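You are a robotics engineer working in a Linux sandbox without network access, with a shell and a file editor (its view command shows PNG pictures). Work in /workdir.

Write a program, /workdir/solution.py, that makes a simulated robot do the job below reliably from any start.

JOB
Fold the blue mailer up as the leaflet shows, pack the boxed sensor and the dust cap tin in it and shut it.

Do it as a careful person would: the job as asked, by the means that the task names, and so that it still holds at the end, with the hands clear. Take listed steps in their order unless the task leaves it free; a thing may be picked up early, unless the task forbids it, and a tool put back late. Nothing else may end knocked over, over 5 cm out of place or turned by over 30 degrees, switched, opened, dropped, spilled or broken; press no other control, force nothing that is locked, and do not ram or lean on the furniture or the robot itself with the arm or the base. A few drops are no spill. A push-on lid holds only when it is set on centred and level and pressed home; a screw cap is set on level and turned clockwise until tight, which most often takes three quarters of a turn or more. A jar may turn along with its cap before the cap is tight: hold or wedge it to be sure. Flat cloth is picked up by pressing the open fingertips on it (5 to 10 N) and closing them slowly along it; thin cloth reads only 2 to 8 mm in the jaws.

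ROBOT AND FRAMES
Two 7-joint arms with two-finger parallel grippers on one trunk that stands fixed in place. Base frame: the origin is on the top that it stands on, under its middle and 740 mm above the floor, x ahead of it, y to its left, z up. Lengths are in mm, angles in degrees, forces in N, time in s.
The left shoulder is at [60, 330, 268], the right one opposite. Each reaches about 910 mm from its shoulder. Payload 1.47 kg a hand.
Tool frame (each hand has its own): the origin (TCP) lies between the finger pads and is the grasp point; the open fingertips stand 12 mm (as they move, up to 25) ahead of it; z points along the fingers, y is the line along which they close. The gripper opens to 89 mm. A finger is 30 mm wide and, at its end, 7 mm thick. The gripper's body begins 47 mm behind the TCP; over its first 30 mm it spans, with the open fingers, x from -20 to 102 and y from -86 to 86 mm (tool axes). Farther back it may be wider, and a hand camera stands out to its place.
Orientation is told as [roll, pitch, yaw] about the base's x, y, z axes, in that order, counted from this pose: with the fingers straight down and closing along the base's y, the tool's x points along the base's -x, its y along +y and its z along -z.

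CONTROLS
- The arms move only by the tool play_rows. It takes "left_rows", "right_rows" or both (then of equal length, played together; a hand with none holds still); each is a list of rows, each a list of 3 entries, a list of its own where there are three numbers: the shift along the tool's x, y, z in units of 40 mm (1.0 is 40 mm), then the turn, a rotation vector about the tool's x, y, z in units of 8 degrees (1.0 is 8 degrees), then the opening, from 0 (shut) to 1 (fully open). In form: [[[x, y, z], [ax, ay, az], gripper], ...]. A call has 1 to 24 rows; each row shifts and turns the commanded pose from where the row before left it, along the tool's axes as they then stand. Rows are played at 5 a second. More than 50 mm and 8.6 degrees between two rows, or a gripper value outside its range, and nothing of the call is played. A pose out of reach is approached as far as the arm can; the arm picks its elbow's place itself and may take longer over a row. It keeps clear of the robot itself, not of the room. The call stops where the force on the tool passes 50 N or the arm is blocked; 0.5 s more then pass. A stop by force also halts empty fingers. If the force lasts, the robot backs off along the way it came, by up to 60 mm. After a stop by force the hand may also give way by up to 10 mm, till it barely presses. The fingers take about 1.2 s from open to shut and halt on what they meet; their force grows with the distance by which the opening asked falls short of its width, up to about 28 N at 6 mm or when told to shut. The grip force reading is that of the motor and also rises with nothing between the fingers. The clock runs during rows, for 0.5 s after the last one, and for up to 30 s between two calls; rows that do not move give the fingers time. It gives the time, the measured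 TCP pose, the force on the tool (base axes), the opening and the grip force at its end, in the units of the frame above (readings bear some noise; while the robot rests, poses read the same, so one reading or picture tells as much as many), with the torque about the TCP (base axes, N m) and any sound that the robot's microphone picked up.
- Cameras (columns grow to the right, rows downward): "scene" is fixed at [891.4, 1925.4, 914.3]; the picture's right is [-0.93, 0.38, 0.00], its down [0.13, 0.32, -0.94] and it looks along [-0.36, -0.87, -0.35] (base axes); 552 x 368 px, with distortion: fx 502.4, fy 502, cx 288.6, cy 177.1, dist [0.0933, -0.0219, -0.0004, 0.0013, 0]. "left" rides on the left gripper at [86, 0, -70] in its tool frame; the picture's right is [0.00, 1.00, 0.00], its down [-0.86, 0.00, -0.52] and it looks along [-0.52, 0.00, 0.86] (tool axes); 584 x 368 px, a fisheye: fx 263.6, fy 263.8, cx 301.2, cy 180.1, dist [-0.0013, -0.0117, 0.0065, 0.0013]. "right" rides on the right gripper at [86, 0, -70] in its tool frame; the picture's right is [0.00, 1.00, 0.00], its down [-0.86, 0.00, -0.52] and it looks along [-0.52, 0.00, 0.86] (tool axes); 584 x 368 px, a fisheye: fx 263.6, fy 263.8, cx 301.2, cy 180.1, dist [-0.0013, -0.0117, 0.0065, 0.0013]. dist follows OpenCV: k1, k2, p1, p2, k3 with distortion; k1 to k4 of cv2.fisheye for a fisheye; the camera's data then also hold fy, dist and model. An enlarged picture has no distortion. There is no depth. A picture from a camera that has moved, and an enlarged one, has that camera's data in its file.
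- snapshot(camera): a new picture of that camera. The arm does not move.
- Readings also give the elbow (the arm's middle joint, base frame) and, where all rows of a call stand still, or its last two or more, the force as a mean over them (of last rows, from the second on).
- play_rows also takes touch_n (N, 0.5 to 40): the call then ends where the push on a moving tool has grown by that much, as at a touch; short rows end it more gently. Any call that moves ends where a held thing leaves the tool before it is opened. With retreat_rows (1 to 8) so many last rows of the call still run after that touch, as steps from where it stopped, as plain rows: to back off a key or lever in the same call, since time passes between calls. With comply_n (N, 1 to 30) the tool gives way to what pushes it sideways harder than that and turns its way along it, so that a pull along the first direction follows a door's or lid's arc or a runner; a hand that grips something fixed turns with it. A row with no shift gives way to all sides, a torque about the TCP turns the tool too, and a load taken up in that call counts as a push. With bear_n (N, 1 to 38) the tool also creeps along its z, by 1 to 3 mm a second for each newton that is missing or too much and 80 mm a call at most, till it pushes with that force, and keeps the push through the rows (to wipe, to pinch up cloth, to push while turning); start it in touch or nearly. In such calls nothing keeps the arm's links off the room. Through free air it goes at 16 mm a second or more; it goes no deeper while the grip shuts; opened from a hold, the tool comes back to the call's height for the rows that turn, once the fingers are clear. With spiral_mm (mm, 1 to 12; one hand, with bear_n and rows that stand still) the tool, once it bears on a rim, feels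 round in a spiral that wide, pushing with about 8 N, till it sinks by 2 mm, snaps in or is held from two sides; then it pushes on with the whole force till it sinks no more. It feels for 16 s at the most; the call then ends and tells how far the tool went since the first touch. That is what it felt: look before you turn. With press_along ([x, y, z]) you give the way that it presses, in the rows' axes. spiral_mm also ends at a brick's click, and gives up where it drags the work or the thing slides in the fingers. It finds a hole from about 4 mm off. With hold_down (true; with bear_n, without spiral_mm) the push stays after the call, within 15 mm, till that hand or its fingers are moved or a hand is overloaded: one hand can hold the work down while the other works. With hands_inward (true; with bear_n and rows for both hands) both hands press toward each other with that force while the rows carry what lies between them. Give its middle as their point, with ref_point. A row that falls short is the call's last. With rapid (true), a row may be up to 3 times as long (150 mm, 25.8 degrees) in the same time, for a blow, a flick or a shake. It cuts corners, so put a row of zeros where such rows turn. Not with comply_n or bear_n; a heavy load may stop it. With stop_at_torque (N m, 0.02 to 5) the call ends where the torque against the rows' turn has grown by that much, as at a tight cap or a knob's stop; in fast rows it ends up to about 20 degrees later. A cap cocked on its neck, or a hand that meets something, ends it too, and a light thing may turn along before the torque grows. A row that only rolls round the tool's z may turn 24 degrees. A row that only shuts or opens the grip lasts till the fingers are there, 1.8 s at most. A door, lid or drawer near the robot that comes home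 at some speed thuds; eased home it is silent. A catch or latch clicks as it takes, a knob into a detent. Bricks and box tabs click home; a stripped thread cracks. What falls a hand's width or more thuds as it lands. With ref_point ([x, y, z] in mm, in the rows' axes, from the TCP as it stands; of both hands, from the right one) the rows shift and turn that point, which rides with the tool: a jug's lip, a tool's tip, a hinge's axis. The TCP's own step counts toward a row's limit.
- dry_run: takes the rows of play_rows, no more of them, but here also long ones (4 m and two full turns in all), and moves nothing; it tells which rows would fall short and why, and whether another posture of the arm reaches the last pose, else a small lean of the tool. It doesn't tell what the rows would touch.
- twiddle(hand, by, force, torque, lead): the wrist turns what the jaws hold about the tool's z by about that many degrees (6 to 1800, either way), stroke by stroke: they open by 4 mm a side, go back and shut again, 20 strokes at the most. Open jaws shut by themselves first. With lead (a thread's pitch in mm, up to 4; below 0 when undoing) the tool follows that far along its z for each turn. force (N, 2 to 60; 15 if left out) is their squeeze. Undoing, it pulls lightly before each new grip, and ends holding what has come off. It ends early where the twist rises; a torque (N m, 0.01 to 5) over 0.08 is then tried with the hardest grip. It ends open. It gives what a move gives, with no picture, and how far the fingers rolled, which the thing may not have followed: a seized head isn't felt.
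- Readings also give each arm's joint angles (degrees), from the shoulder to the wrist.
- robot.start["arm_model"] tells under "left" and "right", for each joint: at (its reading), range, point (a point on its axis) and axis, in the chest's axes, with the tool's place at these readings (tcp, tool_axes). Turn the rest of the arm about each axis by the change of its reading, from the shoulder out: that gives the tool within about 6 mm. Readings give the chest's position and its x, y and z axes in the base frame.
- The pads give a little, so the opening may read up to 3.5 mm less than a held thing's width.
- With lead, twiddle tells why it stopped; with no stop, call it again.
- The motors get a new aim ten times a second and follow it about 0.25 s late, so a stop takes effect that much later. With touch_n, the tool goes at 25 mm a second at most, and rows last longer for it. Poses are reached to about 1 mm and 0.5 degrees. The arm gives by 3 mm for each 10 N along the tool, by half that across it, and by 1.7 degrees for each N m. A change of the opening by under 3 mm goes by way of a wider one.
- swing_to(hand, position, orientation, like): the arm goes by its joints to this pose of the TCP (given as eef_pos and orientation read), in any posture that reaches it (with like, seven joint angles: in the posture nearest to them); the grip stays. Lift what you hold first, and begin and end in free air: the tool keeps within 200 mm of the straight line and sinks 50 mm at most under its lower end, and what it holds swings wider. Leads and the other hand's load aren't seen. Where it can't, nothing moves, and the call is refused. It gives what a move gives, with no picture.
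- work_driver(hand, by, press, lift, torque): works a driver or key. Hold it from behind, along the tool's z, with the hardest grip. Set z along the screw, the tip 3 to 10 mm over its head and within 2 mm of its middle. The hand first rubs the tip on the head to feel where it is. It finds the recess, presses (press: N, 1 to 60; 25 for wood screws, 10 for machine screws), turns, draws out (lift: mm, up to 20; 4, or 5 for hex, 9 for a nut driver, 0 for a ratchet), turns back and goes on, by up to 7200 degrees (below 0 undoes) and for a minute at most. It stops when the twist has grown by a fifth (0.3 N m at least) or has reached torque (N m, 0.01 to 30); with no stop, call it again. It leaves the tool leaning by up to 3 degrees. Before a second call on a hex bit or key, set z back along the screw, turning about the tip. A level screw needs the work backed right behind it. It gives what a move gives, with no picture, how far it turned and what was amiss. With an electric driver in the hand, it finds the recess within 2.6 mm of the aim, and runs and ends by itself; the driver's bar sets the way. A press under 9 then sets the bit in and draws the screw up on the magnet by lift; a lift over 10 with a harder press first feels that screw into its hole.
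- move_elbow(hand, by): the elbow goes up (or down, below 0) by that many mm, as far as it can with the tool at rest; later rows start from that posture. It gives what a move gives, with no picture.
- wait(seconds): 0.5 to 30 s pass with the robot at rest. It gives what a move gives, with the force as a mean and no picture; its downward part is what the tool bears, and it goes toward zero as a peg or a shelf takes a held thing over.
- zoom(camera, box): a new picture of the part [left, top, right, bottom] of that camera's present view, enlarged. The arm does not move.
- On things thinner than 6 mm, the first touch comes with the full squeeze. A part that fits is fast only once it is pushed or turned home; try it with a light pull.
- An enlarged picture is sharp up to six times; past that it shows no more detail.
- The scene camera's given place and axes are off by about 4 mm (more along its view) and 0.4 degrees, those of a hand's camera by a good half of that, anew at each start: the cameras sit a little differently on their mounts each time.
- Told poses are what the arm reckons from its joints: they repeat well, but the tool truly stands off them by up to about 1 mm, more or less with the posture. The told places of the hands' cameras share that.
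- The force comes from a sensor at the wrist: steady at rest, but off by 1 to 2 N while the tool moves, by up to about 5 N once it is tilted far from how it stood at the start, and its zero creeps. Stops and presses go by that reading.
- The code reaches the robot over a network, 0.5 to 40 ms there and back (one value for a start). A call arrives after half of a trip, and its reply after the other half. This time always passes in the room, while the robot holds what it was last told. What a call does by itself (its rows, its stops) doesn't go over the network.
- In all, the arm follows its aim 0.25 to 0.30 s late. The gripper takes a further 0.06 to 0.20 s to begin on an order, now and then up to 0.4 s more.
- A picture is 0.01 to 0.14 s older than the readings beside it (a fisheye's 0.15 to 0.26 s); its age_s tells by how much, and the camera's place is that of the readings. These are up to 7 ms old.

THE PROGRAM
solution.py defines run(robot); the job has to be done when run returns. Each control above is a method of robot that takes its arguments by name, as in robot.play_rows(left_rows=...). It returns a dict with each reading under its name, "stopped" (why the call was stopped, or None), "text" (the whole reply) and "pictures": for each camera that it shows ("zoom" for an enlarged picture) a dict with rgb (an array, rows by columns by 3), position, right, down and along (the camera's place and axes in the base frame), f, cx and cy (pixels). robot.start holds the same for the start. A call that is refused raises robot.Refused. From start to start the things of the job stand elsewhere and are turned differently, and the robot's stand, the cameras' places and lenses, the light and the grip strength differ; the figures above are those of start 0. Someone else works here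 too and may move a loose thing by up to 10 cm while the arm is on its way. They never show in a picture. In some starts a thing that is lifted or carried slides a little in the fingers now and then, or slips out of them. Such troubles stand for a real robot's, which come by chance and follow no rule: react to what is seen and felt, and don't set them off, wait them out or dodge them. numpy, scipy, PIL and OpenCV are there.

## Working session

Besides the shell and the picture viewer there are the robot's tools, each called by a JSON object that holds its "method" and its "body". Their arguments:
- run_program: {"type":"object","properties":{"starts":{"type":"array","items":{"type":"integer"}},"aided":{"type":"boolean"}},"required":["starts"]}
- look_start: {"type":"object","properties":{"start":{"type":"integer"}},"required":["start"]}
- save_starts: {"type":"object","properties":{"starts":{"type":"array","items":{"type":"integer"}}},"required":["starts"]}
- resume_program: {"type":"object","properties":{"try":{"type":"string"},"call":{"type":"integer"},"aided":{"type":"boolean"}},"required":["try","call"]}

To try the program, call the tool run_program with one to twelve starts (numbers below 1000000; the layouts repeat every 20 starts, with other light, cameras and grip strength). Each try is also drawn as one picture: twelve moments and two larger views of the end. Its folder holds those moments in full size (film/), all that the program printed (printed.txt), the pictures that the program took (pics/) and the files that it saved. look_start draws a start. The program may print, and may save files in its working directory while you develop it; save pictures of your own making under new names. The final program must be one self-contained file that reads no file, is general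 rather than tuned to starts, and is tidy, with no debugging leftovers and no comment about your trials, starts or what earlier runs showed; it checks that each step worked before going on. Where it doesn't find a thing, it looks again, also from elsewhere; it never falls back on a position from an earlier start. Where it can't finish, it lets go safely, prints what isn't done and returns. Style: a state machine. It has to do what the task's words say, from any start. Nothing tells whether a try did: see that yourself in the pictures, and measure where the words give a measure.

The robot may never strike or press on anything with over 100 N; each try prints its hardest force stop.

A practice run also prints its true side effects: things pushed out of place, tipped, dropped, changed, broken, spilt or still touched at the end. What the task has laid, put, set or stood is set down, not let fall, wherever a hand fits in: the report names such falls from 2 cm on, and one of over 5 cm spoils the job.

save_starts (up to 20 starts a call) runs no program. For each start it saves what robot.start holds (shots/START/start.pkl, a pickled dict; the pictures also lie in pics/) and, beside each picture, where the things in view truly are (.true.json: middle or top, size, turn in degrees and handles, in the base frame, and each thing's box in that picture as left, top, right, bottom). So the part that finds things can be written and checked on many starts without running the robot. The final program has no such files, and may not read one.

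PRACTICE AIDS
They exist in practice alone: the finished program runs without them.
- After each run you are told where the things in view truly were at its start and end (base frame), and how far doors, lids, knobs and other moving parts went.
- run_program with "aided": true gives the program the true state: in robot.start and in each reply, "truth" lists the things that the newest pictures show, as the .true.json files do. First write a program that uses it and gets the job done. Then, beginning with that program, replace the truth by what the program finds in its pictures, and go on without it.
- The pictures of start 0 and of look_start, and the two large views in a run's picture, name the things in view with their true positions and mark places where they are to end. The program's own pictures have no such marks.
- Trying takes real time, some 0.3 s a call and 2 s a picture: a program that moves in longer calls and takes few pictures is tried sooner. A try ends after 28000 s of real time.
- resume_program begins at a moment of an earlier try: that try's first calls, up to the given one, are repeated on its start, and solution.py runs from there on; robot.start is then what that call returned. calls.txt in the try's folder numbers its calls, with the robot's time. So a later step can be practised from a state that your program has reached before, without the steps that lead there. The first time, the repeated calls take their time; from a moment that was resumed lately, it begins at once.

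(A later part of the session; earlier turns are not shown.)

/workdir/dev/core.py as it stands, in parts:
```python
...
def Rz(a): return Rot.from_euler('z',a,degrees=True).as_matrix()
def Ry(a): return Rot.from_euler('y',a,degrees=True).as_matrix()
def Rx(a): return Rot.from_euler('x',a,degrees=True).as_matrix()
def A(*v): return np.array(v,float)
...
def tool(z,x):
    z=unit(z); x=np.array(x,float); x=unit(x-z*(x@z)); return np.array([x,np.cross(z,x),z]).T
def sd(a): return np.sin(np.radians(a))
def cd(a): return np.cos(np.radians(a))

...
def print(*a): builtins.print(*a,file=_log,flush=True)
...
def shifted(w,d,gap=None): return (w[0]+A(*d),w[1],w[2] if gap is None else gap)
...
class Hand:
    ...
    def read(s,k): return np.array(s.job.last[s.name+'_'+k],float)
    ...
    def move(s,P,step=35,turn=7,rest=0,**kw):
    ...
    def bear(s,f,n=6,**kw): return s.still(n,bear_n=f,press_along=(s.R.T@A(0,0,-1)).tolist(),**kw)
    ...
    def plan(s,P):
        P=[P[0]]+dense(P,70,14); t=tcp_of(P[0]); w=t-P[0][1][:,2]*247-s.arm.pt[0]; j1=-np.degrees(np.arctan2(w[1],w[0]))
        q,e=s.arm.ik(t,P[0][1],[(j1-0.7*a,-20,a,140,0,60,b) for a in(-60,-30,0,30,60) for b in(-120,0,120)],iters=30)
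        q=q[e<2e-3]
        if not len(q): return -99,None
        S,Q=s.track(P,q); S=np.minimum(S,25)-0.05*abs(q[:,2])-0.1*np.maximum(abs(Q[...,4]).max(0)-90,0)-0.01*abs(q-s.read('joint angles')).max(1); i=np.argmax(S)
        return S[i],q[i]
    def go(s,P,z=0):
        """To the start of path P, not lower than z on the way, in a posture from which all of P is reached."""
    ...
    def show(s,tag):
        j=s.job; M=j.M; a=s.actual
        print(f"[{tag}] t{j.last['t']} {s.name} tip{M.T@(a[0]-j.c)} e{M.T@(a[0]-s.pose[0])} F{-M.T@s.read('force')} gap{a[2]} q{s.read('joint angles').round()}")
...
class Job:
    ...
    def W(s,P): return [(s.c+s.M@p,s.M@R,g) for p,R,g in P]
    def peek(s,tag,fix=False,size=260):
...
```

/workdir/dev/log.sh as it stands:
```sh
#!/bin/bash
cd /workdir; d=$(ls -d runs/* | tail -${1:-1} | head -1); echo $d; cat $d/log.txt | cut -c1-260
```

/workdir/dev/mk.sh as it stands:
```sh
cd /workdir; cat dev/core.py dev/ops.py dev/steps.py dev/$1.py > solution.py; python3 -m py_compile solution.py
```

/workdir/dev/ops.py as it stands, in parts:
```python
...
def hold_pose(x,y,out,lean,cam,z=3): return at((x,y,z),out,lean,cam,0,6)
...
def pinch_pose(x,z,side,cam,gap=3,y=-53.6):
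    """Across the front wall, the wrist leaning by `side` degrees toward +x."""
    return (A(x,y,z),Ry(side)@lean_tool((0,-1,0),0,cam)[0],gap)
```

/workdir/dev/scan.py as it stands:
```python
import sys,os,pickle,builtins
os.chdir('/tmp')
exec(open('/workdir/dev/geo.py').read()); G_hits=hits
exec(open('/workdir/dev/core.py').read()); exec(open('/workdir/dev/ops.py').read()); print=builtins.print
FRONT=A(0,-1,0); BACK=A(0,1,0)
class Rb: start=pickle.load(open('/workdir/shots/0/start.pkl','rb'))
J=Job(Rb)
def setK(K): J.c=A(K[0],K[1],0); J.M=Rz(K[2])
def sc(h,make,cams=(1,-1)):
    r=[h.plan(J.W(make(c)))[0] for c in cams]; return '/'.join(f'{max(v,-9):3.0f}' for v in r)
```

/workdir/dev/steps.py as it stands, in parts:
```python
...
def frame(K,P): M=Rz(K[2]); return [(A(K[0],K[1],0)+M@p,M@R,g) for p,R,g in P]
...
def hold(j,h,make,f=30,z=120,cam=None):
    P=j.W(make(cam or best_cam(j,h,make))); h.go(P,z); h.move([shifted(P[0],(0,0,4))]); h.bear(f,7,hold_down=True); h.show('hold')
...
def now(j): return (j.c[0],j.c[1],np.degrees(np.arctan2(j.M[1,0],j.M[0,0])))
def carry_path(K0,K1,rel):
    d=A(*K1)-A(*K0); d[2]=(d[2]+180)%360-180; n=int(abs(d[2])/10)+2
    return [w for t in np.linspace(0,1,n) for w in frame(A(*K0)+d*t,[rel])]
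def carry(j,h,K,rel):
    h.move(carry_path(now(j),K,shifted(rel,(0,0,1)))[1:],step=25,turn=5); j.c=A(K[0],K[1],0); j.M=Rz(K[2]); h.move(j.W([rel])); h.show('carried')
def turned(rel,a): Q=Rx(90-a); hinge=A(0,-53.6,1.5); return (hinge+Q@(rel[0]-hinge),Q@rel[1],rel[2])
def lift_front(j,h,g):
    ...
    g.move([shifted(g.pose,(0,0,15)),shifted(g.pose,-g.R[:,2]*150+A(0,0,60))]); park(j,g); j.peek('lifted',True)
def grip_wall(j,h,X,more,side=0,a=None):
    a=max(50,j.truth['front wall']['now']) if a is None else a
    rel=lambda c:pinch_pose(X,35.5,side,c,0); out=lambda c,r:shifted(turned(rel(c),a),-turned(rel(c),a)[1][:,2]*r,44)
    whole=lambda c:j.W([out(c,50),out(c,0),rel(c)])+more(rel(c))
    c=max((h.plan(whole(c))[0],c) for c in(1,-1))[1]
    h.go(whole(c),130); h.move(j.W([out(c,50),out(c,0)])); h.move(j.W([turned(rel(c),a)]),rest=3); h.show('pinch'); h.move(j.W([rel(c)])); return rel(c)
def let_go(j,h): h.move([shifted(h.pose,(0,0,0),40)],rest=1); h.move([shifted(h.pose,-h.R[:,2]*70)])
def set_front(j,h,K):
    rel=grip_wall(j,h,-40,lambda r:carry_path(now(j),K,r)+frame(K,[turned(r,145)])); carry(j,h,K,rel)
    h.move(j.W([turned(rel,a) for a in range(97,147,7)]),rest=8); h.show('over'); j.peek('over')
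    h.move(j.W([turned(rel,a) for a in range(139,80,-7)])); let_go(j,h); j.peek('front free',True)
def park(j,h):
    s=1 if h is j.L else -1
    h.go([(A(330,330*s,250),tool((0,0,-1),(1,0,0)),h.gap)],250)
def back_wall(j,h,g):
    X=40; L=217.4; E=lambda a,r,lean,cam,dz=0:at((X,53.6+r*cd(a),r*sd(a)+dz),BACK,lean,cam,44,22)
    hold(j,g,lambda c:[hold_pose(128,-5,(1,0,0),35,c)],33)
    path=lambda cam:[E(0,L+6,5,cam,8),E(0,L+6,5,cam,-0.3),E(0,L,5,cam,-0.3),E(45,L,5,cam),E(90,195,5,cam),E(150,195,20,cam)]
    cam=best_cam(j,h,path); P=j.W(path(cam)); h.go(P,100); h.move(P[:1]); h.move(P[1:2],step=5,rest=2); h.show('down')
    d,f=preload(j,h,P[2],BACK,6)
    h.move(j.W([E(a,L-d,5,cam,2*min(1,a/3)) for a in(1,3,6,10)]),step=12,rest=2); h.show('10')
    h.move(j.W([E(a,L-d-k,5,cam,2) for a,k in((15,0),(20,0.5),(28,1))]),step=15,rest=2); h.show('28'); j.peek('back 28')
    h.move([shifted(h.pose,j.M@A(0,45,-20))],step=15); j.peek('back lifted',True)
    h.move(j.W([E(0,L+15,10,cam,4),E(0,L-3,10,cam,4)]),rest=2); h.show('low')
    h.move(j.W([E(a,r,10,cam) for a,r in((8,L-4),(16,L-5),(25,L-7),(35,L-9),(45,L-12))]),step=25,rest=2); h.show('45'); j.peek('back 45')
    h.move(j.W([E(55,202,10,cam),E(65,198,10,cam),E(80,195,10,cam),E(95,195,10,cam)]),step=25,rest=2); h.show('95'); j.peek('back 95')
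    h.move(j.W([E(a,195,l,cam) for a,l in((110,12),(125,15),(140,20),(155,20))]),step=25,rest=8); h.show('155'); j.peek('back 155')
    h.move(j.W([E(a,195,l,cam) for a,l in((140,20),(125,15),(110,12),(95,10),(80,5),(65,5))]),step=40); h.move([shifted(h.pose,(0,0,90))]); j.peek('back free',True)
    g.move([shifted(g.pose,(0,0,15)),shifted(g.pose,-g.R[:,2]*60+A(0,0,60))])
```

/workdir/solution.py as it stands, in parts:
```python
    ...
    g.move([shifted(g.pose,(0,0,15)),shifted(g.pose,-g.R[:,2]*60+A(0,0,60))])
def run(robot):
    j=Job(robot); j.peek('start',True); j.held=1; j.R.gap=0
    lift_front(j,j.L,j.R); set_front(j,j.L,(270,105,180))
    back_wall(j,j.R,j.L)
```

```bash
cd /workdir; python3 - <<'E'
s=open('dev/steps.py').read()
a=s.index("def set_front"); b=s.index("def park("); c=s.index("def back_wall")
old=open('runs/018_start0/solution.py').read()
open('dev/st_items.py','w').write(old[old.index("def shift_item"):old.index("def run(")])
open('dev/steps.py','w').write(s[:a]+s[b:c]+'''def set_front(j,h,K):
    rel=grip_wall(j,h,-40,lambda r:carry_path(now(j),K,r)+frame(K,[turned(r,145)])); carry(j,h,K,rel)
    h.move(j.W([turned(rel,a) for a in range(97,147,7)]),rest=8); h.show('over'); j.peek('over')
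    h.move(j.W([turned(rel,a) for a in range(139,80,-7)])); return rel
def tilted(side,pitch,camdir): return Rx(-pitch)@Ry(side)@tool((0,0,-1),camdir)
''')
open('dev/st_back.py','w').write('''def rod(a,x=-54,r=185,z=8):
    side=np.interp(a,[40,90,130],[-50,-35,-15]); pitch=np.interp(a,[40,90,140],[0,15,20])
    return (A(x,53.6+r*cd(a),max(z,1.5+r*sd(a))),tilted(side,pitch,(0,1,0)),0)
def back_wall(j,h,g,rel):
    path=[rod(0,-130),rod(0),rod(45),rod(90),rod(150)]; h.go(j.W(path),100); h.move(j.W(path[:1]))
    g.move(j.W([shifted(turned(rel,68),(0,0,28))])); j.peek('raised')
    h.move(j.W(path[1:2]),rest=2); h.show('under')
    g.move(j.W([turned(rel,76)])); j.peek('on rod'); let_go(j,g)
    hold(j,g,lambda c:[hold_pose(45,-5,(1,0,0),35,c)],30,z=90,cam=-1); j.peek('held',True)
    h.move(j.W([rod(a) for a in range(10,51,10)]),step=25,rest=2); h.show('50'); j.peek('back 50')
    h.move(j.W([rod(a) for a in (60,70,80,88)]),step=25,rest=2); h.show('88'); j.peek('back 88')
    h.move(j.W([rod(a) for a in (70,55,40)]),step=35)
    g.move([shifted(g.pose,(0,0,10))]); g.move(j.W([shifted(hold_pose(128,-5,(1,0,0),35,-1),(0,0,6))])); g.bear(30,7,hold_down=True); j.peek('held 2',True)
    h.move(j.W([rod(a) for a in range(50,121,10)]),step=35,rest=2); h.show('120'); j.peek('back 120')
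    h.move(j.W([rod(a) for a in (130,140,148)]),step=25,rest=8); h.show('148'); j.peek('back 148')
    h.move(j.W([rod(a) for a in range(135,50,-15)]),step=40); h.move(j.W([rod(60,-150)])); j.peek('back free',True)
    g.move([shifted(g.pose,(0,0,15)),shifted(g.pose,-g.R[:,2]*60+A(0,0,60))])
''')
open('dev/mk.sh','w').write("cd /workdir; cat dev/core.py dev/ops.py dev/steps.py dev/st_*.py dev/$1.py > solution.py; python3 -m py_compile solution.py\n")
E
cat > dev/e10.py <<'E'
def run(robot):
    j=Job(robot); j.peek('start',True); j.L.gap=0; j.c=A(270,105,0); j.M=Rz(180)
    c=1 if j.L.R[:,0]@j.W([pinch_pose(-40,35.5,0,1,0)])[0][1][:,0]>0 else -1
    rel=pinch_pose(-40,35.5,0,c,0)
    back_wall(j,j.R,j.L,rel)
E
sh dev/mk.sh e10; grep -n -B1 -A8 "^4[0-9] " runs/020_start0/calls.txt | head -20; cat > dev/e12.py <<'E'
def run(robot):
    j=Job(robot); j.peek('start',True)
    lift_front(j,j.L,j.R); rel=set_front(j,j.L,(270,105,180))
    back_wall(j,j.R,j.L,rel)
E
sh dev/mk.sh e12;  python3 dev/fake.py 0; grep -E "go|arr|155" /tmp/log.txt; sh dev/mk.sh e10
```

```text
39-39 84.2 s play_rows
40:40 84.2 s zoom
41:41 85.2 s play_rows
42:42 86.2 s play_rows
43:43 87.5 s play_rows
44:44 90.3 s play_rows
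45:45 92.1 s play_rows
46:46 95.1 s play_rows
47:47 95.9 s play_rows
48:48 99.6 s play_rows
49:49 99.7 s zoom
50-50 102.1 s play_rows
51-51 105.1 s play_rows
52-52 106.0 s play_rows
53-53 106.1 s zoom
54-54 106.9 s play_rows
55-55 111.5 s play_rows
56-56 113.6 s swing_to
57-57 115.0 s play_rows
WARN call 10 t 22 left {'hands': -2} ['lift_front', 'move', 'play']
WARN call 13 t 26 right {'lim': -3, 'ik': -20} ['park', 'go', 'move', 'play']
t 89.9 calls 57
  go right plan -13 direct 5 [ -20.6 -116.    77.2  160.5  133.   118.1 -167.9]
  go left plan 23 direct 23 [ 12.  -35.5  25.6 163.7  24.1  53.5 -36.2]
  go right plan 23 direct 15 [  0.  -42.   -0.  144.7  -0.   77.3  -0. ]
  go left plan 25 direct 37 [ 12.7  -1.5   5.4 136.2  32.9  74.3 -53.3]
[carried] t40.9 left tip[-40.  -53.6  35.5] e[-0. -0. -0.] F[0. 0. 0.] gap0.0 q[ 25. -12.  11. 162.   4.  30.  31.]
  go right plan 24 direct 42 [ 13.7  35.3   7.1  92.4  12.2  99.8 108.1]
  go left plan 15 direct -99 [ 114.   -43.6  -38.9  171.7  -70.8   66.9 -143. ]
     arrived [  72.  -36.    4.  175.  -50.   43. -157.] [14.1]
```

{"method": "resume_program", "body": {"try": "020_start0", "call": 50, "aided": true}}

```text
start 0: the program ran to its end; ended at 151 s after 33 calls; force stops 0; side effects: none; picture: runs/021_start0/film.png
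truly, at the start (base frame, mm): blue mailer middle [199.0, 81.0, 2.0], turned 126.0 degrees; boxed sensor middle [225.0, -218.0, 10.0], turned -41.0 degrees; blue mailer inside top [196.0, 79.0, 3.0], turned 126.0 degrees; dust cap tin middle [240.0, -320.0, 9.0], turned -59.0 degrees; blue mailer left front ear middle [330.0, 42.0, 2.0], turned to -0.0 degrees (shut 90.0, open 0.0); blue mailer left wall top middle [289.0, -42.0, 2.0], turned to 0.0 degrees (shut 90.0, open 0.0); blue mailer left outer wall middle [269.0, -15.0, 2.0], turned to -0.0 degrees (shut 90.0, open 0.0); blue mailer left inner wall middle [309.0, -69.0, 2.0], turned to 0.0 degrees (shut 90.0, open 0.0); blue mailer front wall middle [267.0, 131.0, 2.0], turned to 0.0 degrees (shut 90.0, open 0.0); blue mailer left back ear middle [196.0, -55.0, 2.0], turned to 0.0 degrees (shut 90.0, open 0.0); blue mailer back wall middle [131.0, 32.0, 2.0], turned to -0.0 degrees (shut 90.0, open 0.0); blue mailer right front ear middle [202.0, 218.0, 2.0], turned to -0.0 degrees (shut 90.0, open 0.0); blue mailer right outer wall middle [129.0, 178.0, 2.0], turned to -0.0 degrees (shut 90.0, open 0.0); blue mailer left lid wing middle [123.0, -97.0, 2.0], turned to 0.0 degrees (shut 90.0, open 0.0); blue mailer right wall top middle [110.0, 205.0, 2.0], turned to 0.0 degrees (shut 90.0, open 0.0); blue mailer lid middle [65.0, -16.0, 2.0], turned to -0.0 degrees (shut 90.0, open 0.0)
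truly, at the end (base frame, mm): blue mailer middle [265.0, 106.0, 2.0], turned 177.0 degrees; boxed sensor middle [250.0, -320.0, 10.0], turned 1.0 degrees; blue mailer inside top [265.0, 102.0, 3.0], turned 177.0 degrees; dust cap tin middle [239.0, -400.0, 9.0], turned -149.0 degrees; blue mailer right inner wall middle [79.0, 114.0, 2.0], turned to -0.0 degrees (shut 90.0, open 0.0); blue mailer right front ear middle [159.0, 172.0, 30.0], turned to -1.9 degrees (shut 90.0, open 0.0); blue mailer right wall top middle [112.0, 113.0, 2.0], turned to 1.3 degrees (shut 90.0, open 0.0); blue mailer right outer wall middle [146.0, 111.0, 2.0], turned to -0.0 degrees (shut 90.0, open 0.0); blue mailer right back ear middle [153.0, 28.0, 2.0], turned to 0.0 degrees (shut 90.0, open 0.0); blue mailer left lid wing middle [357.0, -66.0, 2.0], turned to 0.4 degrees (shut 90.0, open 0.0); blue mailer left back ear middle [369.0, 18.0, 2.0], turned to 0.8 degrees (shut 90.0, open 0.0); blue mailer front wall middle [268.0, 166.0, 31.0], turned to 75.9 degrees (shut 90.0, open 0.0); blue mailer right lid wing middle [158.0, -56.0, 2.0], turned to 0.0 degrees (shut 90.0, open 0.0); blue mailer back wall middle [261.0, 21.0, 2.0], turned to -0.0 degrees (shut 90.0, open 0.0); blue mailer left wall top middle [418.0, 99.0, 2.0], turned to -0.0 degrees (shut 90.0, open 0.0); blue mailer left inner wall middle [451.0, 97.0, 3.0], turned to -0.0 degrees (shut 90.0, open 0.0)
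truly, parts that move: blue mailer left front ear turns from 90 (shut) to 0 (open) degrees: -0 at the start, -15 to -0 on the way, -1.9 at the end; blue mailer left wall top turns from 90 (shut) to 0 (open) degrees: 0 at the start, 0 to 0 on the way, -0 at the end; blue mailer left outer wall turns from 90 (shut) to 0 (open) degrees: -0 at the start, -0 to 1 on the way, 0.6 at the end; blue mailer left inner wall turns from 90 (shut) to 0 (open) degrees: 0 at the start, 0 to 0 on the way, -0 at the end; blue mailer front wall turns from 90 (shut) to 0 (open) degrees: 0 at the start, 0 to 144 on the way, 75.9 at the end; blue mailer left back ear turns from 90 (shut) to 0 (open) degrees: 0 at the start, 0 to 0.8 on the way, 0.8 at the end; blue mailer back wall turns from 90 (shut) to 0 (open) degrees: -0 at the start, -0 to 0.5 on the way, -0 at the end; blue mailer right front ear turns from 90 (shut) to 0 (open) degrees: -0 at the start, -15 to -0 on the way, -1.9 at the end
```

```bash
cd /workdir; sh dev/log.sh; cp $(ls -d runs/* | tail -1)/sheet.png pics/last.png
```

```text
runs/021_start0
keys True []
<start> t102.1 box [269.0, 106.0, 2.0] 180.0 tilt0 fw=83 lfe=-2 rfe=-2
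  go right plan 24 direct 42 [ 13.7  35.3   7.1  92.5  12.2  99.8 108.1]
<raised> t107.6 box [266.0, 105.0, 24.0] 180.0 tilt5 fw=64 lfe=-2 rfe=-2
[under] t109.2 right tip[-54.9 239.2   7.7] e[-0.9  0.6 -0.3] F[ 2.5 -0.2  0.2] gap0.0 q[ 10.  35.  14. 113.  11.  80. 108.]
<on rod> t110.2 box [265.0, 106.0, 2.0] 178.0 tilt1 fw=76 lfe=-2 rfe=-2
  go left plan 15 direct -99 [ 114.   -43.6  -38.9  171.7  -70.8   66.9 -143. ]
     arrived [  63.  -37.   14.  176.  -42.   39. -163.] [12.2]
[hold] t125.8 left tip[40.8 -3.9  3.7] e[0. 0. 0.] F[ -5.9   7.8 -30.1] gap0.0 q[  42.   -8.   29.  170.  -81.   29. -123.]
<held> t125.8 box [265.0, 106.0, 2.0] 177.0 tilt0 fw=76 lfe=-2 rfe=-2
[50] t128.8 right tip[-54.3 172.7 143.4] e[-0.3  0.2  0.2] F[-0.2  0.1  0.1] gap0.0 q[ 12.  18.  18. 112.  21.  91. 115.]
<back 50> t128.8 box [265.0, 106.0, 2.0] 177.0 tilt0 fw=76 lfe=-2 rfe=-2
[88] t131.5 right tip[-55.2  60.  186.6] e[-1.2 -0.1  0.3] F[ 0.  -0.2 -0.1] gap0.0 q[ 17.  13.  22. 110.  29.  79. 118.]
<back 88> t131.5 box [265.0, 106.0, 2.0] 177.0 tilt0 fw=76 lfe=-2 rfe=-2
<held 2> t137.5 box [265.0, 106.0, 2.0] 177.0 tilt0 fw=76 rfe=-2 rwt=2
[120] t140.2 right tip[-55.2 -39.  163.1] e[-1.2 -0.1  1.3] F[ 0.1  0.  -0.3] gap0.0 q[ 28.  15.  25. 110.  25.  56. 127.]
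<back 120> t140.2 box [265.0, 106.0, 2.0] 177.0 tilt0 fw=76 lfe=-2 rfe=-2 rwt=2
[148] t143.9 right tip[ -55.6 -103.2  100.1] e[-1.6  0.1  0.6] F[0.1 0.  0.1] gap0.0 q[ 35.  27.  24. 107.  19.  41. 132.]
<back 148> t143.9 box [265.0, 106.0, 2.0] 177.0 tilt0 fw=76 lfe=-2 rfe=-2 rwt=2
<back free> t149.1 box [265.0, 106.0, 2.0] 177.0 tilt0 fw=76 rfe=-2 rwt=2
```

View /workdir/pics/last.png

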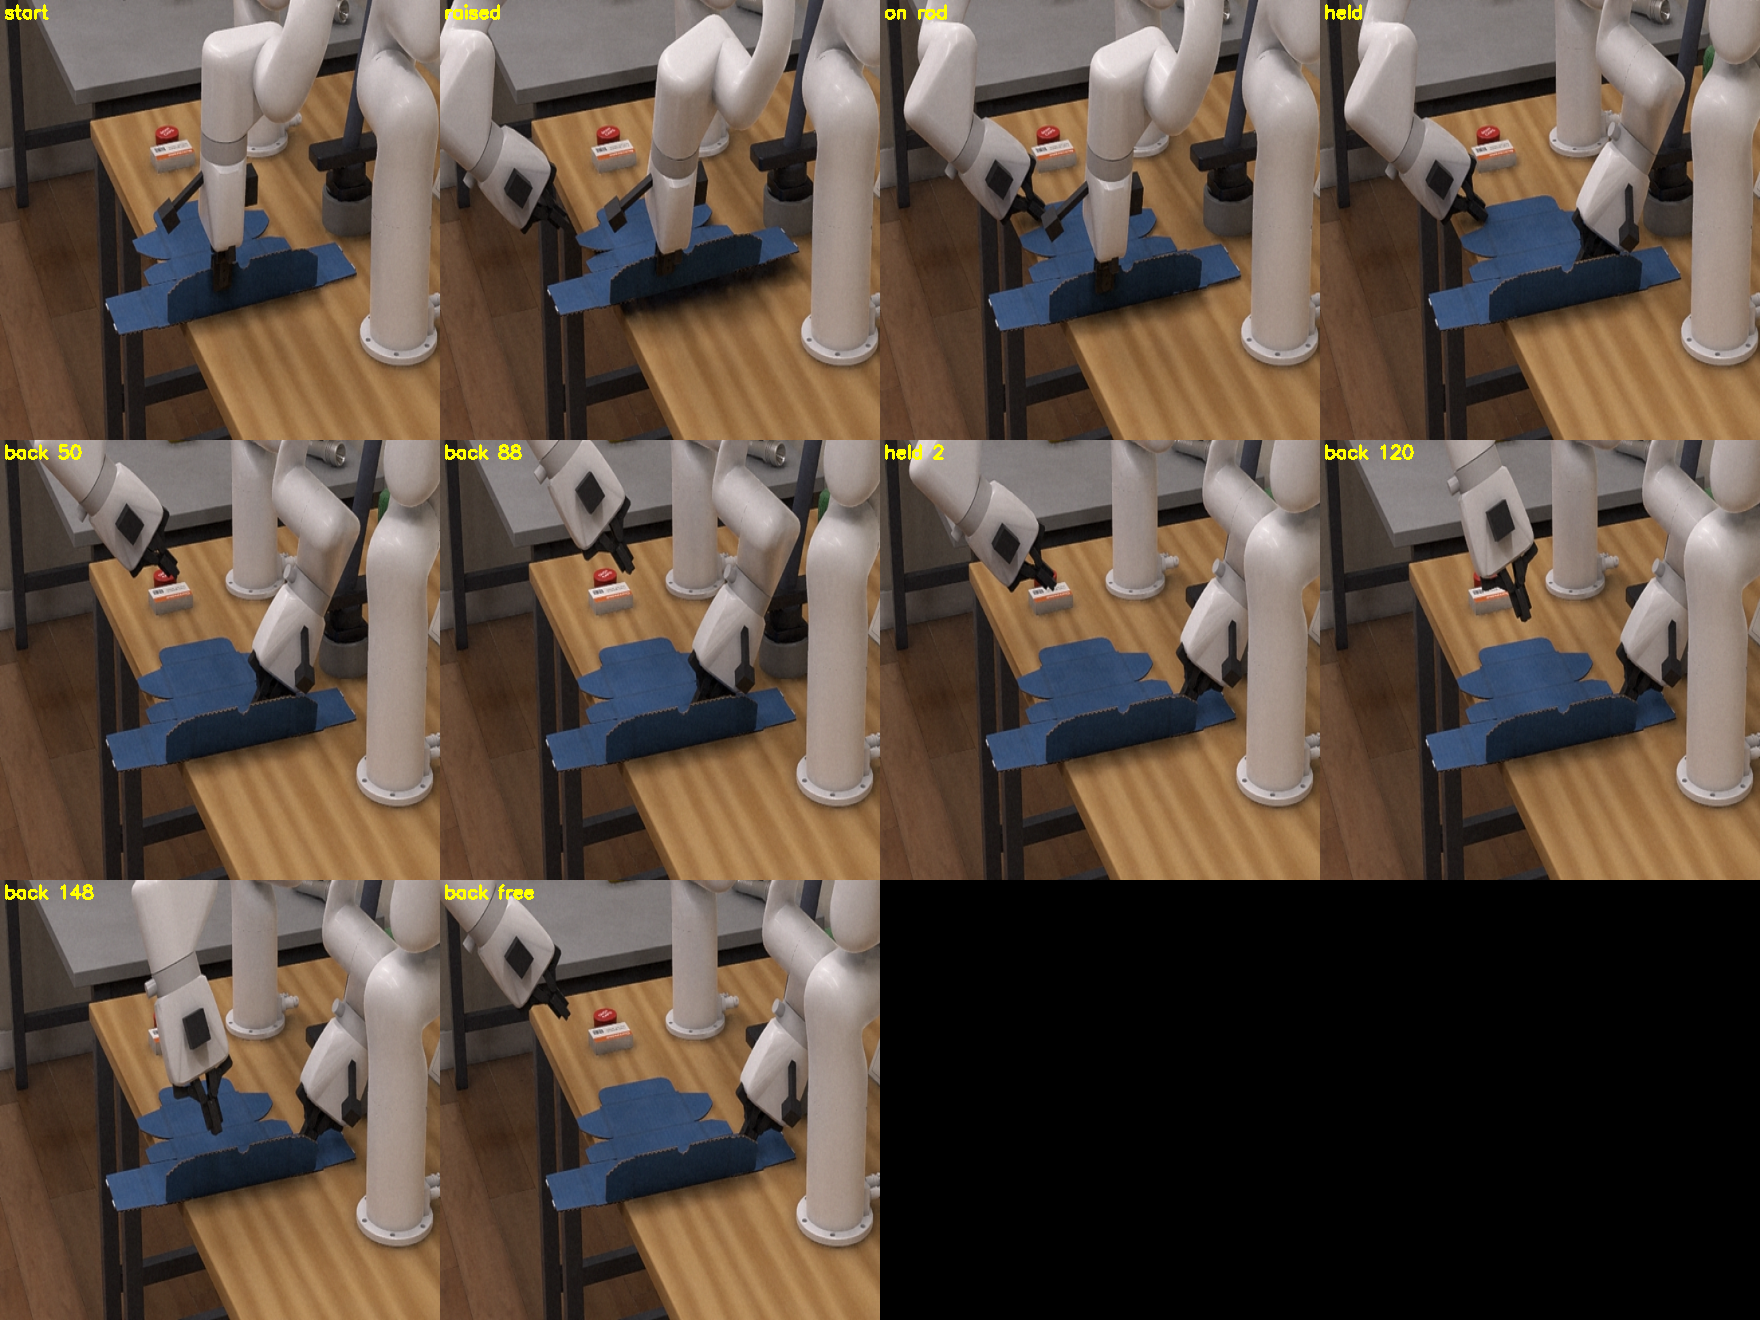

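```bash
cd /workdir; python3 - <<'E'
s=open('dev/steps.py').read()
s=s.replace("def grip_wall(j,h,X,more,side=0,a=None):","def grip_wall(j,h,X,more,side=0,a=None,cams=(1,-1)):").replace("c=max((h.plan(whole(c))[0],c) for c in(1,-1))[1]\n    h.go(whole(c),130)","c=max((h.plan(whole(c))[0],c) for c in cams)[1]\n    h.go(whole(c),130)")
s=s.replace("frame(K,[turned(r,145)]))","frame(K,[turned(r,145)]),cams=(1,))")
open('dev/steps.py','w').write(s)
open('dev/st_back.py','w').write('''def rod(a,x=-52,r=185,z=8):
    side=np.interp(a,[40,90,130],[-50,-35,-15]); pitch=np.interp(a,[40,90,140],[0,15,20])
    return (A(x,53.6+r*cd(a),max(z,1.5+r*sd(a))),tilted(side,pitch,(0,1,0)),0)
def heeled(rel,roll,pitch,about):
    return (about+Ry(roll)@Rx(-pitch)@(A(rel[0][0],-53.6,1.5)-about)+Ry(roll)@(rel[0]-A(rel[0][0],-53.6,1.5)),Ry(roll)@rel[1],0)
def back_wall(j,h,g,rel):
    path=[rod(0,-150),rod(0),rod(45),rod(90),rod(150)]; h.go(j.W(path),100); h.move(j.W(path[:1])); C=A(60,271,0)
    g.move(j.W([turned(rel,80)]+[heeled(turned(rel,80),17*t,11*t,C) for t in(.3,.6,1)])); j.peek('raised')
    h.move(j.W(path[1:2]),rest=2); h.show('under')
    g.move(j.W([heeled(turned(rel,80),17*t,11*t,C) for t in(.6,.3,0)])); j.peek('on rod')
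    P=lambda x,y,z,lean,gap=0:(A(x,y,z),tilted(lean,0,(1,0,0)),gap)
    g.move([shifted(g.pose,(0,0,0),24)]); g.move(j.W([P(-40,-66,72,0,24),P(-10,-15,72,0),P(0,-10,8,0)])); g.bear(25,6,hold_down=True); g.show('hold'); j.peek('held',True)
    h.move(j.W([rod(a) for a in range(10,51,10)]),step=25,rest=2); h.show('50'); j.peek('back 50')
    h.move(j.W([rod(a) for a in (60,70,80)]),step=25,rest=2); h.show('80'); j.peek('back 80')
    h.move(j.W([rod(a) for a in (65,50,35)]),step=35)
    g.move(j.W([P(0,-10,20,0),P(135,-5,20,30),P(135,-5,14,30)])); g.bear(30,7,hold_down=True); g.show('hold'); j.peek('held 2',True)
    h.move(j.W([rod(a) for a in range(40,121,10)]),step=35,rest=2); h.show('120'); j.peek('back 120')
    h.move(j.W([rod(a) for a in (130,140,148)]),step=25,rest=8); h.show('148'); j.peek('back 148')
    h.move(j.W([rod(a) for a in range(135,50,-15)]),step=40); h.move(j.W([rod(60,-150)])); j.peek('back free',True)
    g.move([shifted(g.pose,(0,0,15)),shifted(g.pose,-g.R[:,2]*60+A(0,0,60))])
''')
E
cat > dev/e10.py <<'E'
def run(robot):
    j=Job(robot); j.peek('start',True); print(pinch_pose(0,0,0,1)[1][:,0])
    rel=set_front(j,j.L,(270,105,180))
    back_wall(j,j.R,j.L,rel)
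E
sh dev/mk.sh e12;  python3 dev/fake.py 0; grep -E "go|arr|155|hold" /tmp/log.txt; sh dev/mk.sh e10; python3 dev/fake.py 0 >/dev/null; head -3 /tmp/log.txt
```

```text
WARN call 10 t 22 left {'hands': -2} ['lift_front', 'move', 'play']
WARN call 13 t 26 right {'lim': -3, 'ik': -20} ['park', 'go', 'move', 'play']
WARN call 17 t 36 left {'lim': -3, 'ik': -224} ['grip_wall', 'go', 'move', 'play']
WARN call 18 t 38 left {'lim': -3} ['set_front', 'grip_wall', 'move', 'play']
WARN call 19 t 40 left {'lim': -1} ['set_front', 'grip_wall', 'move', 'play']
WARN call 23 t 49 left {'ik': -156, 'lim': -3} ['set_front', 'move', 'play']
WARN call 28 t 56 left {'lim': -1} ['back_wall', 'move', 'play']
WARN call 31 t 59 left {'lim': -1} ['back_wall', 'move', 'play']
WARN call 33 t 60 left {'lim': -1} ['back_wall', 'move', 'play']
WARN call 52 t 85 left {'ik': -45, 'lim': -3} ['back_wall', 'move', 'play']
t 85.30000000000001 calls 53
  go right plan -13 direct 5 [ -20.6 -116.    77.2  160.5  133.   118.1 -167.9]
[hold] t6.3 right tip[34.2 25.1 10.9] e[0. 0. 0.] F[0. 0. 0.] gap0.0 q[-22. -58. 100. 154. 127.  67. 156.]
  go left plan 23 direct 23 [ 12.  -35.5  25.6 163.7  24.1  53.5 -36.2]
  go right plan 23 direct 15 [  0.  -42.   -0.  144.7  -0.   77.3  -0. ]
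  go left plan -101 direct -99 [ 21.1  -1.5  -2.9 136.2  32.7  74.2 126.8]
[carried] t44.9 left tip[-40.  -53.6  35.5] e[-0. -0. -0.] F[0. 0. 0.] gap0.0 q[ 106.  -47.  -80.  157.  -61.   54. -102.]
  go right plan 24 direct 43 [ 14.5  38.9   5.4  86.3  12.3 102.5 107.6]
[hold] t63.5 left tip[ -0. -10.   8.] e[0. 0. 0.] F[0. 0. 0.] gap0.0 q[ 126. -106.  -87.  156.  -94.  106.  -80.]
[hold] t74.0 left tip[135.  -5.  14.] e[0. 0. 0.] F[0. 0. 0.] gap0.0 q[171. -93. -86. 170. -97. 122. -23.]
keys True ['scene', 'right', 'left']
<start> t0 box [199.0, 81.0, 2.0] 126.0 tilt0 
[1. 0. 0.]
```

```bash
cd /workdir; python3 - <<'E'
s=open('dev/steps.py').read()
s=s.replace(",cams=(1,))",",cams=(-1,))")
open('dev/steps.py','w').write(s)
s=open('dev/st_back.py').read()
s=s.replace("tilted(lean,0,(1,0,0))","tilted(lean,0,(-1,0,0))")
s=s.replace("g.move(j.W([P(0,-10,20,0),P(135,-5,20,30),P(135,-5,14,30)]))","w=hold_pose(128,-5,(1,0,0),35,1); g.move(j.W([P(0,-10,25,0),(A(70,-5,25),tilted(15,0,(-0.3,1,0)),0),shifted(w,(0,0,15)),shifted(w,(0,0,5))]))")
open('dev/st_back.py','w').write(s)
E
cat > dev/e10.py <<'E'
def run(robot):
    j=Job(robot); j.peek('start',True); j.L.gap=0; j.c=A(270,105,0); j.M=Rz(180)
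    back_wall(j,j.R,j.L,pinch_pose(-40,35.5,0,-1,0))
E
sh dev/mk.sh e12;  python3 dev/fake.py 0; grep -E "go|arr|155|hold" /tmp/log.txt; sh dev/mk.sh e10
```

```text
WARN call 10 t 22 left {'hands': -2} ['lift_front', 'move', 'play']
WARN call 13 t 26 right {'lim': -3, 'ik': -20} ['park', 'go', 'move', 'play']
WARN call 28 t 52 left {'lim': -1} ['back_wall', 'move', 'play']
WARN call 42 t 70 left {'lim': 0} ['back_wall', 'move', 'play']
t 83.30000000000001 calls 53
  go right plan -13 direct 5 [ -20.6 -116.    77.2  160.5  133.   118.1 -167.9]
[hold] t6.3 right tip[34.2 25.1 10.9] e[0. 0. 0.] F[0. 0. 0.] gap0.0 q[-22. -58. 100. 154. 127.  67. 156.]
  go left plan 23 direct 23 [ 12.  -35.5  25.6 163.7  24.1  53.5 -36.2]
  go right plan 23 direct 15 [  0.  -42.   -0.  144.7  -0.   77.3  -0. ]
  go left plan 25 direct 37 [ 12.7  -1.5   5.4 136.2  32.9  74.3 -53.3]
[carried] t40.9 left tip[-40.  -53.6  35.5] e[-0. -0. -0.] F[0. 0. 0.] gap0.0 q[ 25. -12.  11. 162.   4.  30.  31.]
  go right plan 24 direct 43 [ 14.5  38.9   5.4  86.3  12.3 102.5 107.6]
[hold] t59.5 left tip[ -0. -10.   8.] e[0. 0. 0.] F[0. 0. 0.] gap0.0 q[ 21.  -7.  26. 163.   8.  23.  40.]
[hold] t72.0 left tip[123.1  -5.   11.4] e[0. 0. 0.] F[0. 0. 0.] gap0.0 q[ 39. -29.  70. 176. -16.  25.  29.]
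```

{"method": "resume_program", "body": {"try": "020_start0", "call": 50, "aided": true}}

```text
start 0: the program ran to its end; ended at 143 s after 29 calls; force stops 0; side effects: none; picture: runs/022_start0/film.png
truly, at the start (base frame, mm): blue mailer middle [199.0, 81.0, 2.0], turned 126.0 degrees; boxed sensor middle [225.0, -218.0, 10.0], turned -41.0 degrees; blue mailer inside top [196.0, 79.0, 3.0], turned 126.0 degrees; dust cap tin middle [240.0, -320.0, 9.0], turned -59.0 degrees; blue mailer left front ear middle [330.0, 42.0, 2.0], turned to -0.0 degrees (shut 90.0, open 0.0); blue mailer left wall top middle [289.0, -42.0, 2.0], turned to 0.0 degrees (shut 90.0, open 0.0); blue mailer left outer wall middle [269.0, -15.0, 2.0], turned to -0.0 degrees (shut 90.0, open 0.0); blue mailer left inner wall middle [309.0, -69.0, 2.0], turned to 0.0 degrees (shut 90.0, open 0.0); blue mailer front wall middle [267.0, 131.0, 2.0], turned to 0.0 degrees (shut 90.0, open 0.0); blue mailer left back ear middle [196.0, -55.0, 2.0], turned to 0.0 degrees (shut 90.0, open 0.0); blue mailer back wall middle [131.0, 32.0, 2.0], turned to -0.0 degrees (shut 90.0, open 0.0); blue mailer right front ear middle [202.0, 218.0, 2.0], turned to -0.0 degrees (shut 90.0, open 0.0); blue mailer right outer wall middle [129.0, 178.0, 2.0], turned to -0.0 degrees (shut 90.0, open 0.0); blue mailer left lid wing middle [123.0, -97.0, 2.0], turned to 0.0 degrees (shut 90.0, open 0.0); blue mailer right wall top middle [110.0, 205.0, 2.0], turned to 0.0 degrees (shut 90.0, open 0.0); blue mailer lid middle [65.0, -16.0, 2.0], turned to -0.0 degrees (shut 90.0, open 0.0)
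truly, at the end (base frame, mm): blue mailer middle [255.0, 105.0, 2.0], turned 171.0 degrees; boxed sensor middle [250.0, -320.0, 10.0], turned 1.0 degrees; dust cap tin middle [239.0, -400.0, 9.0], turned -149.0 degrees; blue mailer right lid wing middle [143.0, 27.0, 107.0], turned to -7.0 degrees (shut 90.0, open 0.0); blue mailer right back ear middle [138.0, 58.0, 28.0], turned to -1.1 degrees (shut 90.0, open 0.0); blue mailer left lid wing middle [339.0, -1.0, 108.0], turned to 0.3 degrees (shut 90.0, open 0.0); blue mailer right wall top middle [104.0, 129.0, 2.0], turned to 0.8 degrees (shut 90.0, open 0.0); blue mailer right inner wall middle [71.0, 134.0, 2.0], turned to -0.0 degrees (shut 90.0, open 0.0); blue mailer right outer wall middle [138.0, 124.0, 2.0], turned to 0.0 degrees (shut 90.0, open 0.0); blue mailer right front ear middle [157.0, 182.0, 30.0], turned to -1.9 degrees (shut 90.0, open 0.0); blue mailer lid middle [241.0, 14.0, 108.0], turned to 3.7 degrees (shut 90.0, open 0.0); blue mailer left back ear middle [353.0, 25.0, 28.0], turned to -1.2 degrees (shut 90.0, open 0.0); blue mailer tuck flap middle [238.0, -10.0, 182.0], turned to 1.3 degrees (shut 90.0, open 0.0); blue mailer back wall middle [245.0, 41.0, 30.0], turned to 68.1 degrees (shut 90.0, open 0.0); blue mailer front wall middle [265.0, 165.0, 31.0], turned to 76.6 degrees (shut 90.0, open 0.0); blue mailer left inner wall middle [439.0, 77.0, 1.0], turned to -0.1 degrees (shut 90.0, open 0.0)
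truly, parts that move: blue mailer left front ear turns from 90 (shut) to 0 (open) degrees: -0 at the start, -2 to -0 on the way, -1.9 at the end; blue mailer left wall top turns from 90 (shut) to 0 (open) degrees: 0 at the start, -0.1 to 0 on the way, -0.1 at the end; blue mailer left outer wall turns from 90 (shut) to 0 (open) degrees: -0 at the start, -0.1 to 1.7 on the way, -0.1 at the end; blue mailer left inner wall turns from 90 (shut) to 0 (open) degrees: 0 at the start, -0.1 to 0 on the way, -0.1 at the end; blue mailer front wall turns from 90 (shut) to 0 (open) degrees: 0 at the start, 0 to 85.4 on the way, 76.6 at the end; blue mailer left back ear turns from 90 (shut) to 0 (open) degrees: 0 at the start, -1.2 to 0.6 on the way, -1.2 at the end; blue mailer back wall turns from 90 (shut) to 0 (open) degrees: -0 at the start, -0 to 136.9 on the way, 68.1 at the end; blue mailer right front ear turns from 90 (shut) to 0 (open) degrees: -0 at the start, -2 to -0 on the way, -1.9 at the end
```

```bash
cd /workdir; sh dev/log.sh; cp $(ls -d runs/* | tail -1)/sheet.png pics/last.png
```

```text
runs/022_start0
keys True []
<start> t102.1 box [269.0, 106.0, 2.0] 180.0 tilt0 fw=83 lfe=-2 rfe=-2
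  go right plan 24 direct 43 [ 14.5  38.9   5.4  86.3  12.3 102.5 107.6]
<raised> t108.0 box [249.0, 100.0, 68.0] 180.0 tilt19 fw=70 lfe=-2 rfe=-2
[under] t109.6 right tip[-52.7 238.9   8.5] e[-0.7  0.3  0.5] F[-0.2 -0.1  0.1] gap0.0 q[ 11.  34.  13. 113.  12.  80. 108.]
<on rod> t111.0 box [268.0, 105.0, 8.0] 179.0 tilt6 bw=2 fw=85 lfe=-2 low=2 rfe=-2
[hold] t116.4 left tip[ 0.1 -8.7  2.5] e[0. 0. 0.] F[ -4.9   7.2 -23.1] gap0.0 q[  1.  -7.  48. 163.  13.  22.  36.]
<held> t116.4 box [267.0, 103.0, 2.0] 178.0 tilt0 bw=7 fw=77 lfe=-2 l=5 rfe=-2
[50] t119.4 right tip[-52.6 173.2 143.4] e[-0.6  0.7  0.2] F[ 1.3 -1.2  0.1] gap0.0 q[ 13.  18.  16. 111.  20.  91. 114.]
<back 50> t119.4 box [267.0, 101.0, 2.0] 176.0 tilt0 bw=52 fw=77 lfe=-2 l=10 rfe=-2 tf=2
[80] t121.7 right tip[-52.4  85.9 184.2] e[-0.4  0.2  0.5] F[-0.1 -0.5  0. ] gap0.0 q[ 17.  13.  20. 110.  27.  84. 116.]
<back 80> t121.7 box [267.0, 101.0, 2.0] 176.0 tilt0 bw=80 fw=77 lfe=-2 l=9 rfe=-2 tf=2
[hold] t130.9 left tip[124.1  -5.7   3.8] e[0. 0. 0.] F[  0.1   6.9 -30. ] gap0.0 q[ 85. -11.  11. 173. -62.  38.  61.]
<held 2> t130.9 box [266.0, 102.0, 2.0] 176.0 tilt0 bw=42 fw=77 l=2 rfe=-2 tf=2
[120] t133.9 right tip[-53.  -38.5 162.4] e[-1.   0.4  0.7] F[ 0.  -0.4 -1.1] gap0.0 q[ 28.  14.  24. 112.  26.  56. 127.]
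<back 120> t133.9 box [266.0, 102.0, 2.0] 176.0 tilt0 bw=117 fw=77 lfe=-2 l=9 rfe=-2 rlw=-7 tf=2
[148] t137.4 right tip[ -53.3 -103.2  100.4] e[-1.3  0.1  0.9] F[-0.4 -0.1 -1.7] gap0.0 q[ 35.  26.  24. 108.  20.  40. 132.]
<back 148> t137.4 box [266.0, 102.0, 2.0] 176.0 tilt0 bw=137 fw=77 lfe=-2 l=17 rbe=-3 rfe=-2 rlw=-8 tf=4
<back free> t141.8 box [266.0, 102.0, 2.0] 176.0 tilt0 bw=129 fw=77 l=8 rfe=-2 rlw=-2
```

View /workdir/pics/last.png

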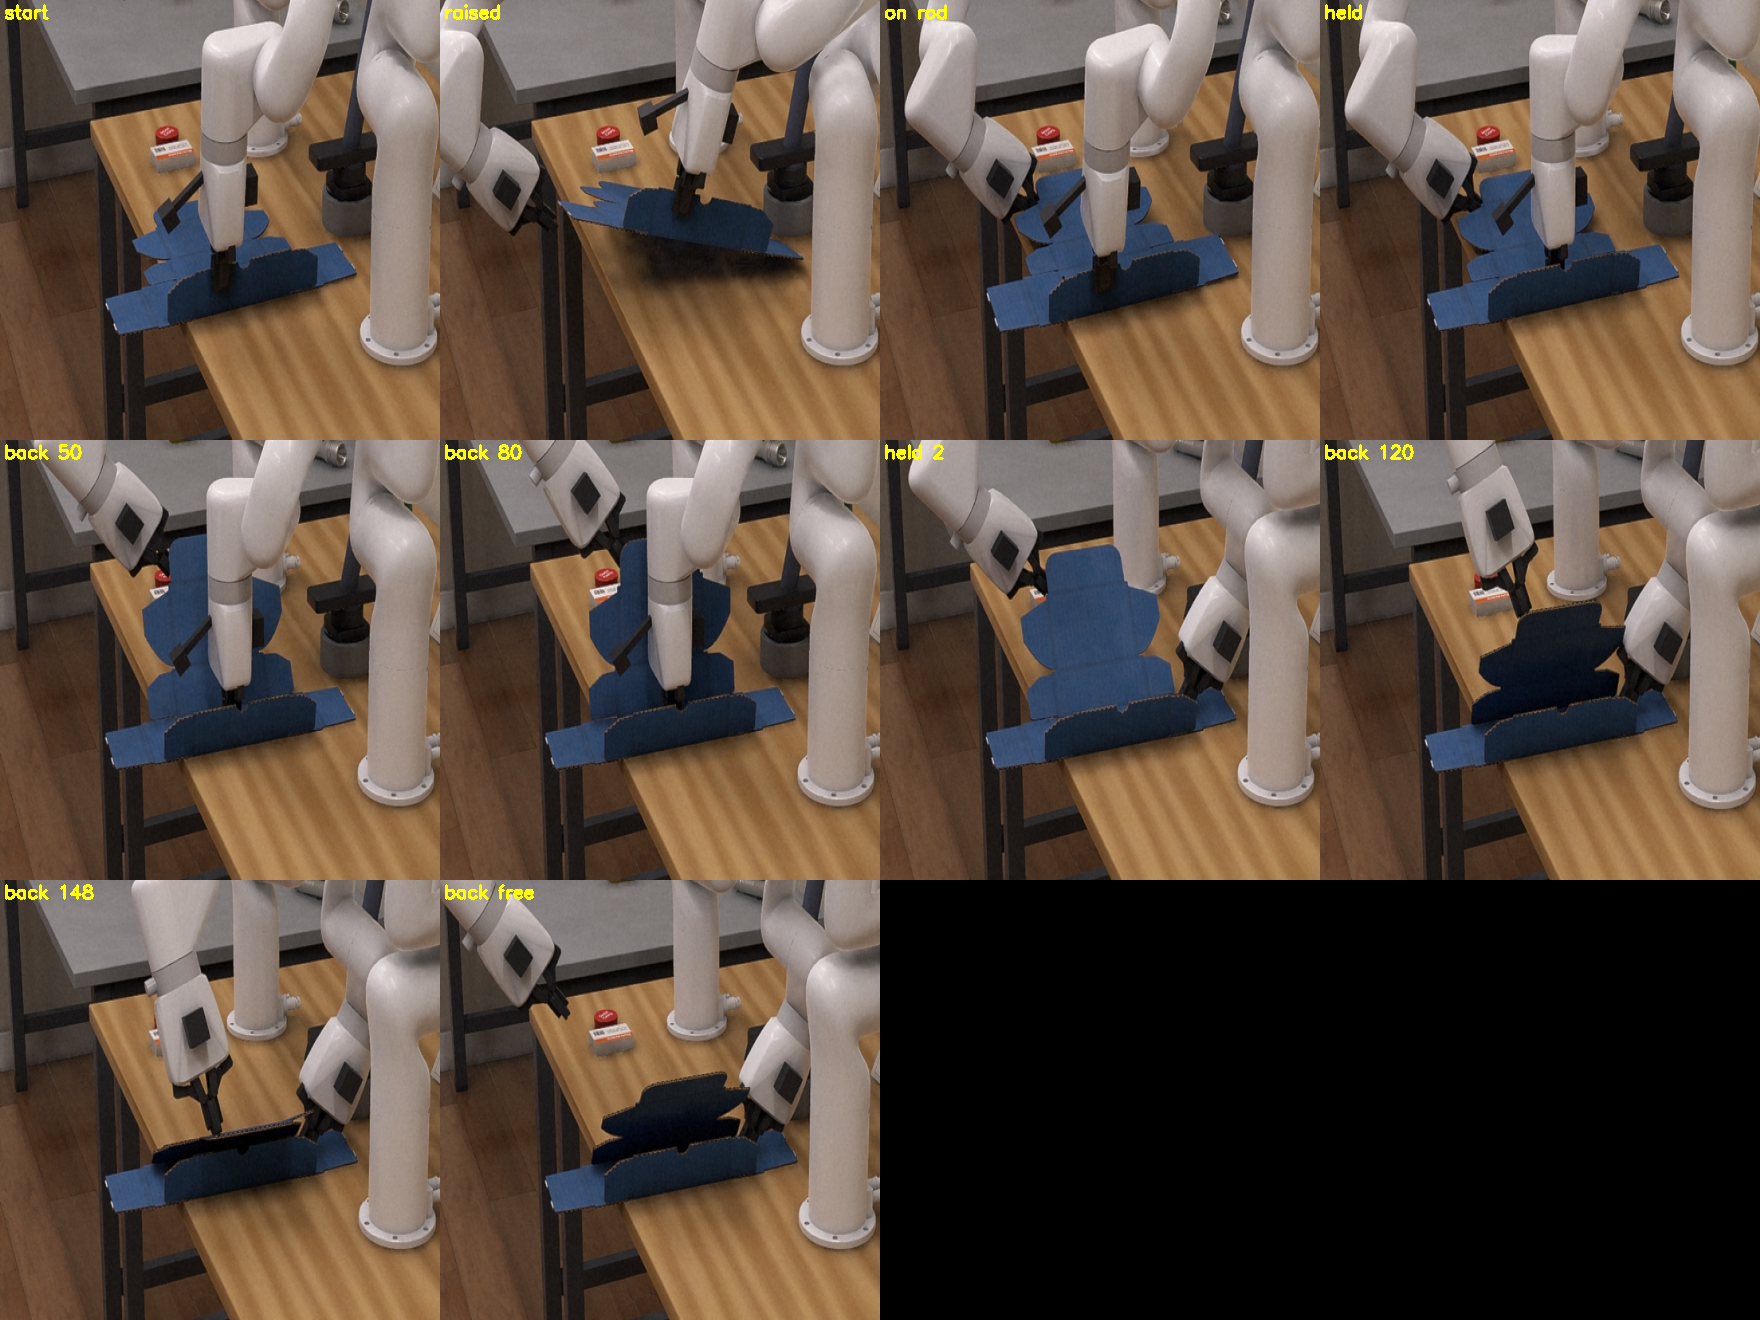

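```bash
cd /workdir; cat > dev/s1.py <<'E'
exec(open('/workdir/dev/scan.py').read()); exec(open('/workdir/dev/steps.py').read())
for K in [(275,y,a) for y in(90,105,120) for a in(175,185)]:
    setK(K); o=[]
    for x,out,lean in((150,(1,0,0),35),(165,(1,0,0),25),(185,(1,0,0),12),(200,(1,0,0),0),(150,(1,0.4,0),35)):
        o.append(f'hold{x} '+sc(J.L,lambda c:[hold_pose(x,-5,out,lean,c)],(1,)))
    print(K,' '.join(o))
for x,out,lean in((128,(1,0,0),35),(150,(1,0,0),35),(165,(1,0,0),25),(185,(1,0,0),12),(200,(1,0,0),0),(150,(1,0.4,0),35)):
    w=hold_pose(x,-5,out,lean,1); d=[min([v for k,v in G_hits(w,{'back':b,'lid':8,'front':77},lim=60).items() if k[1] in('wing+','be+','fe+')]+[60]) for b in range(60,150,10)]; print(x,lean,d)
E
python3 dev/s1.py
```

```text
keys True ['scene', 'right', 'left']
(275, 90, 175) hold150  15 hold165  11 hold185   8 hold200   8 hold150  -2
(275, 90, 185) hold150  -9 hold165   3 hold185  19 hold200  19 hold150  -9
(275, 105, 175) hold150  10 hold165   6 hold185   3 hold200   2 hold150  10
(275, 105, 185) hold150   3 hold165  14 hold185  17 hold200  14 hold150  -9
(275, 120, 175) hold150   5 hold165  -0 hold185  -3 hold200  -4 hold150  20
(275, 120, 185) hold150  16 hold165  17 hold185  12 hold200   9 hold150  -8
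128 35 [31.8, 31.8, 31.8, 19.5, 1.7, -1.1, -1.4, 1.0, 6.6]
150 35 [33.3, 33.3, 33.3, 28.7, 17.8, 14.8, 9.1, 11.1, 15.9]
165 25 [38.3, 38.3, 38.3, 28.4, 18.1, 14.9, 11.4, 10.7, 23.0]
185 12 [50.9, 50.9, 43.0, 27.9, 19.1, 17.4, 14.7, 13.8, 22.1]
200 0 [44.5, 44.5, 39.7, 20.9, 15.2, 14.4, 13.9, 13.0, 15.3]
150 35 [19.1, 25.2, 32.8, 24.1, 10.5, 7.9, 7.7, 12.5, 14.3]
```

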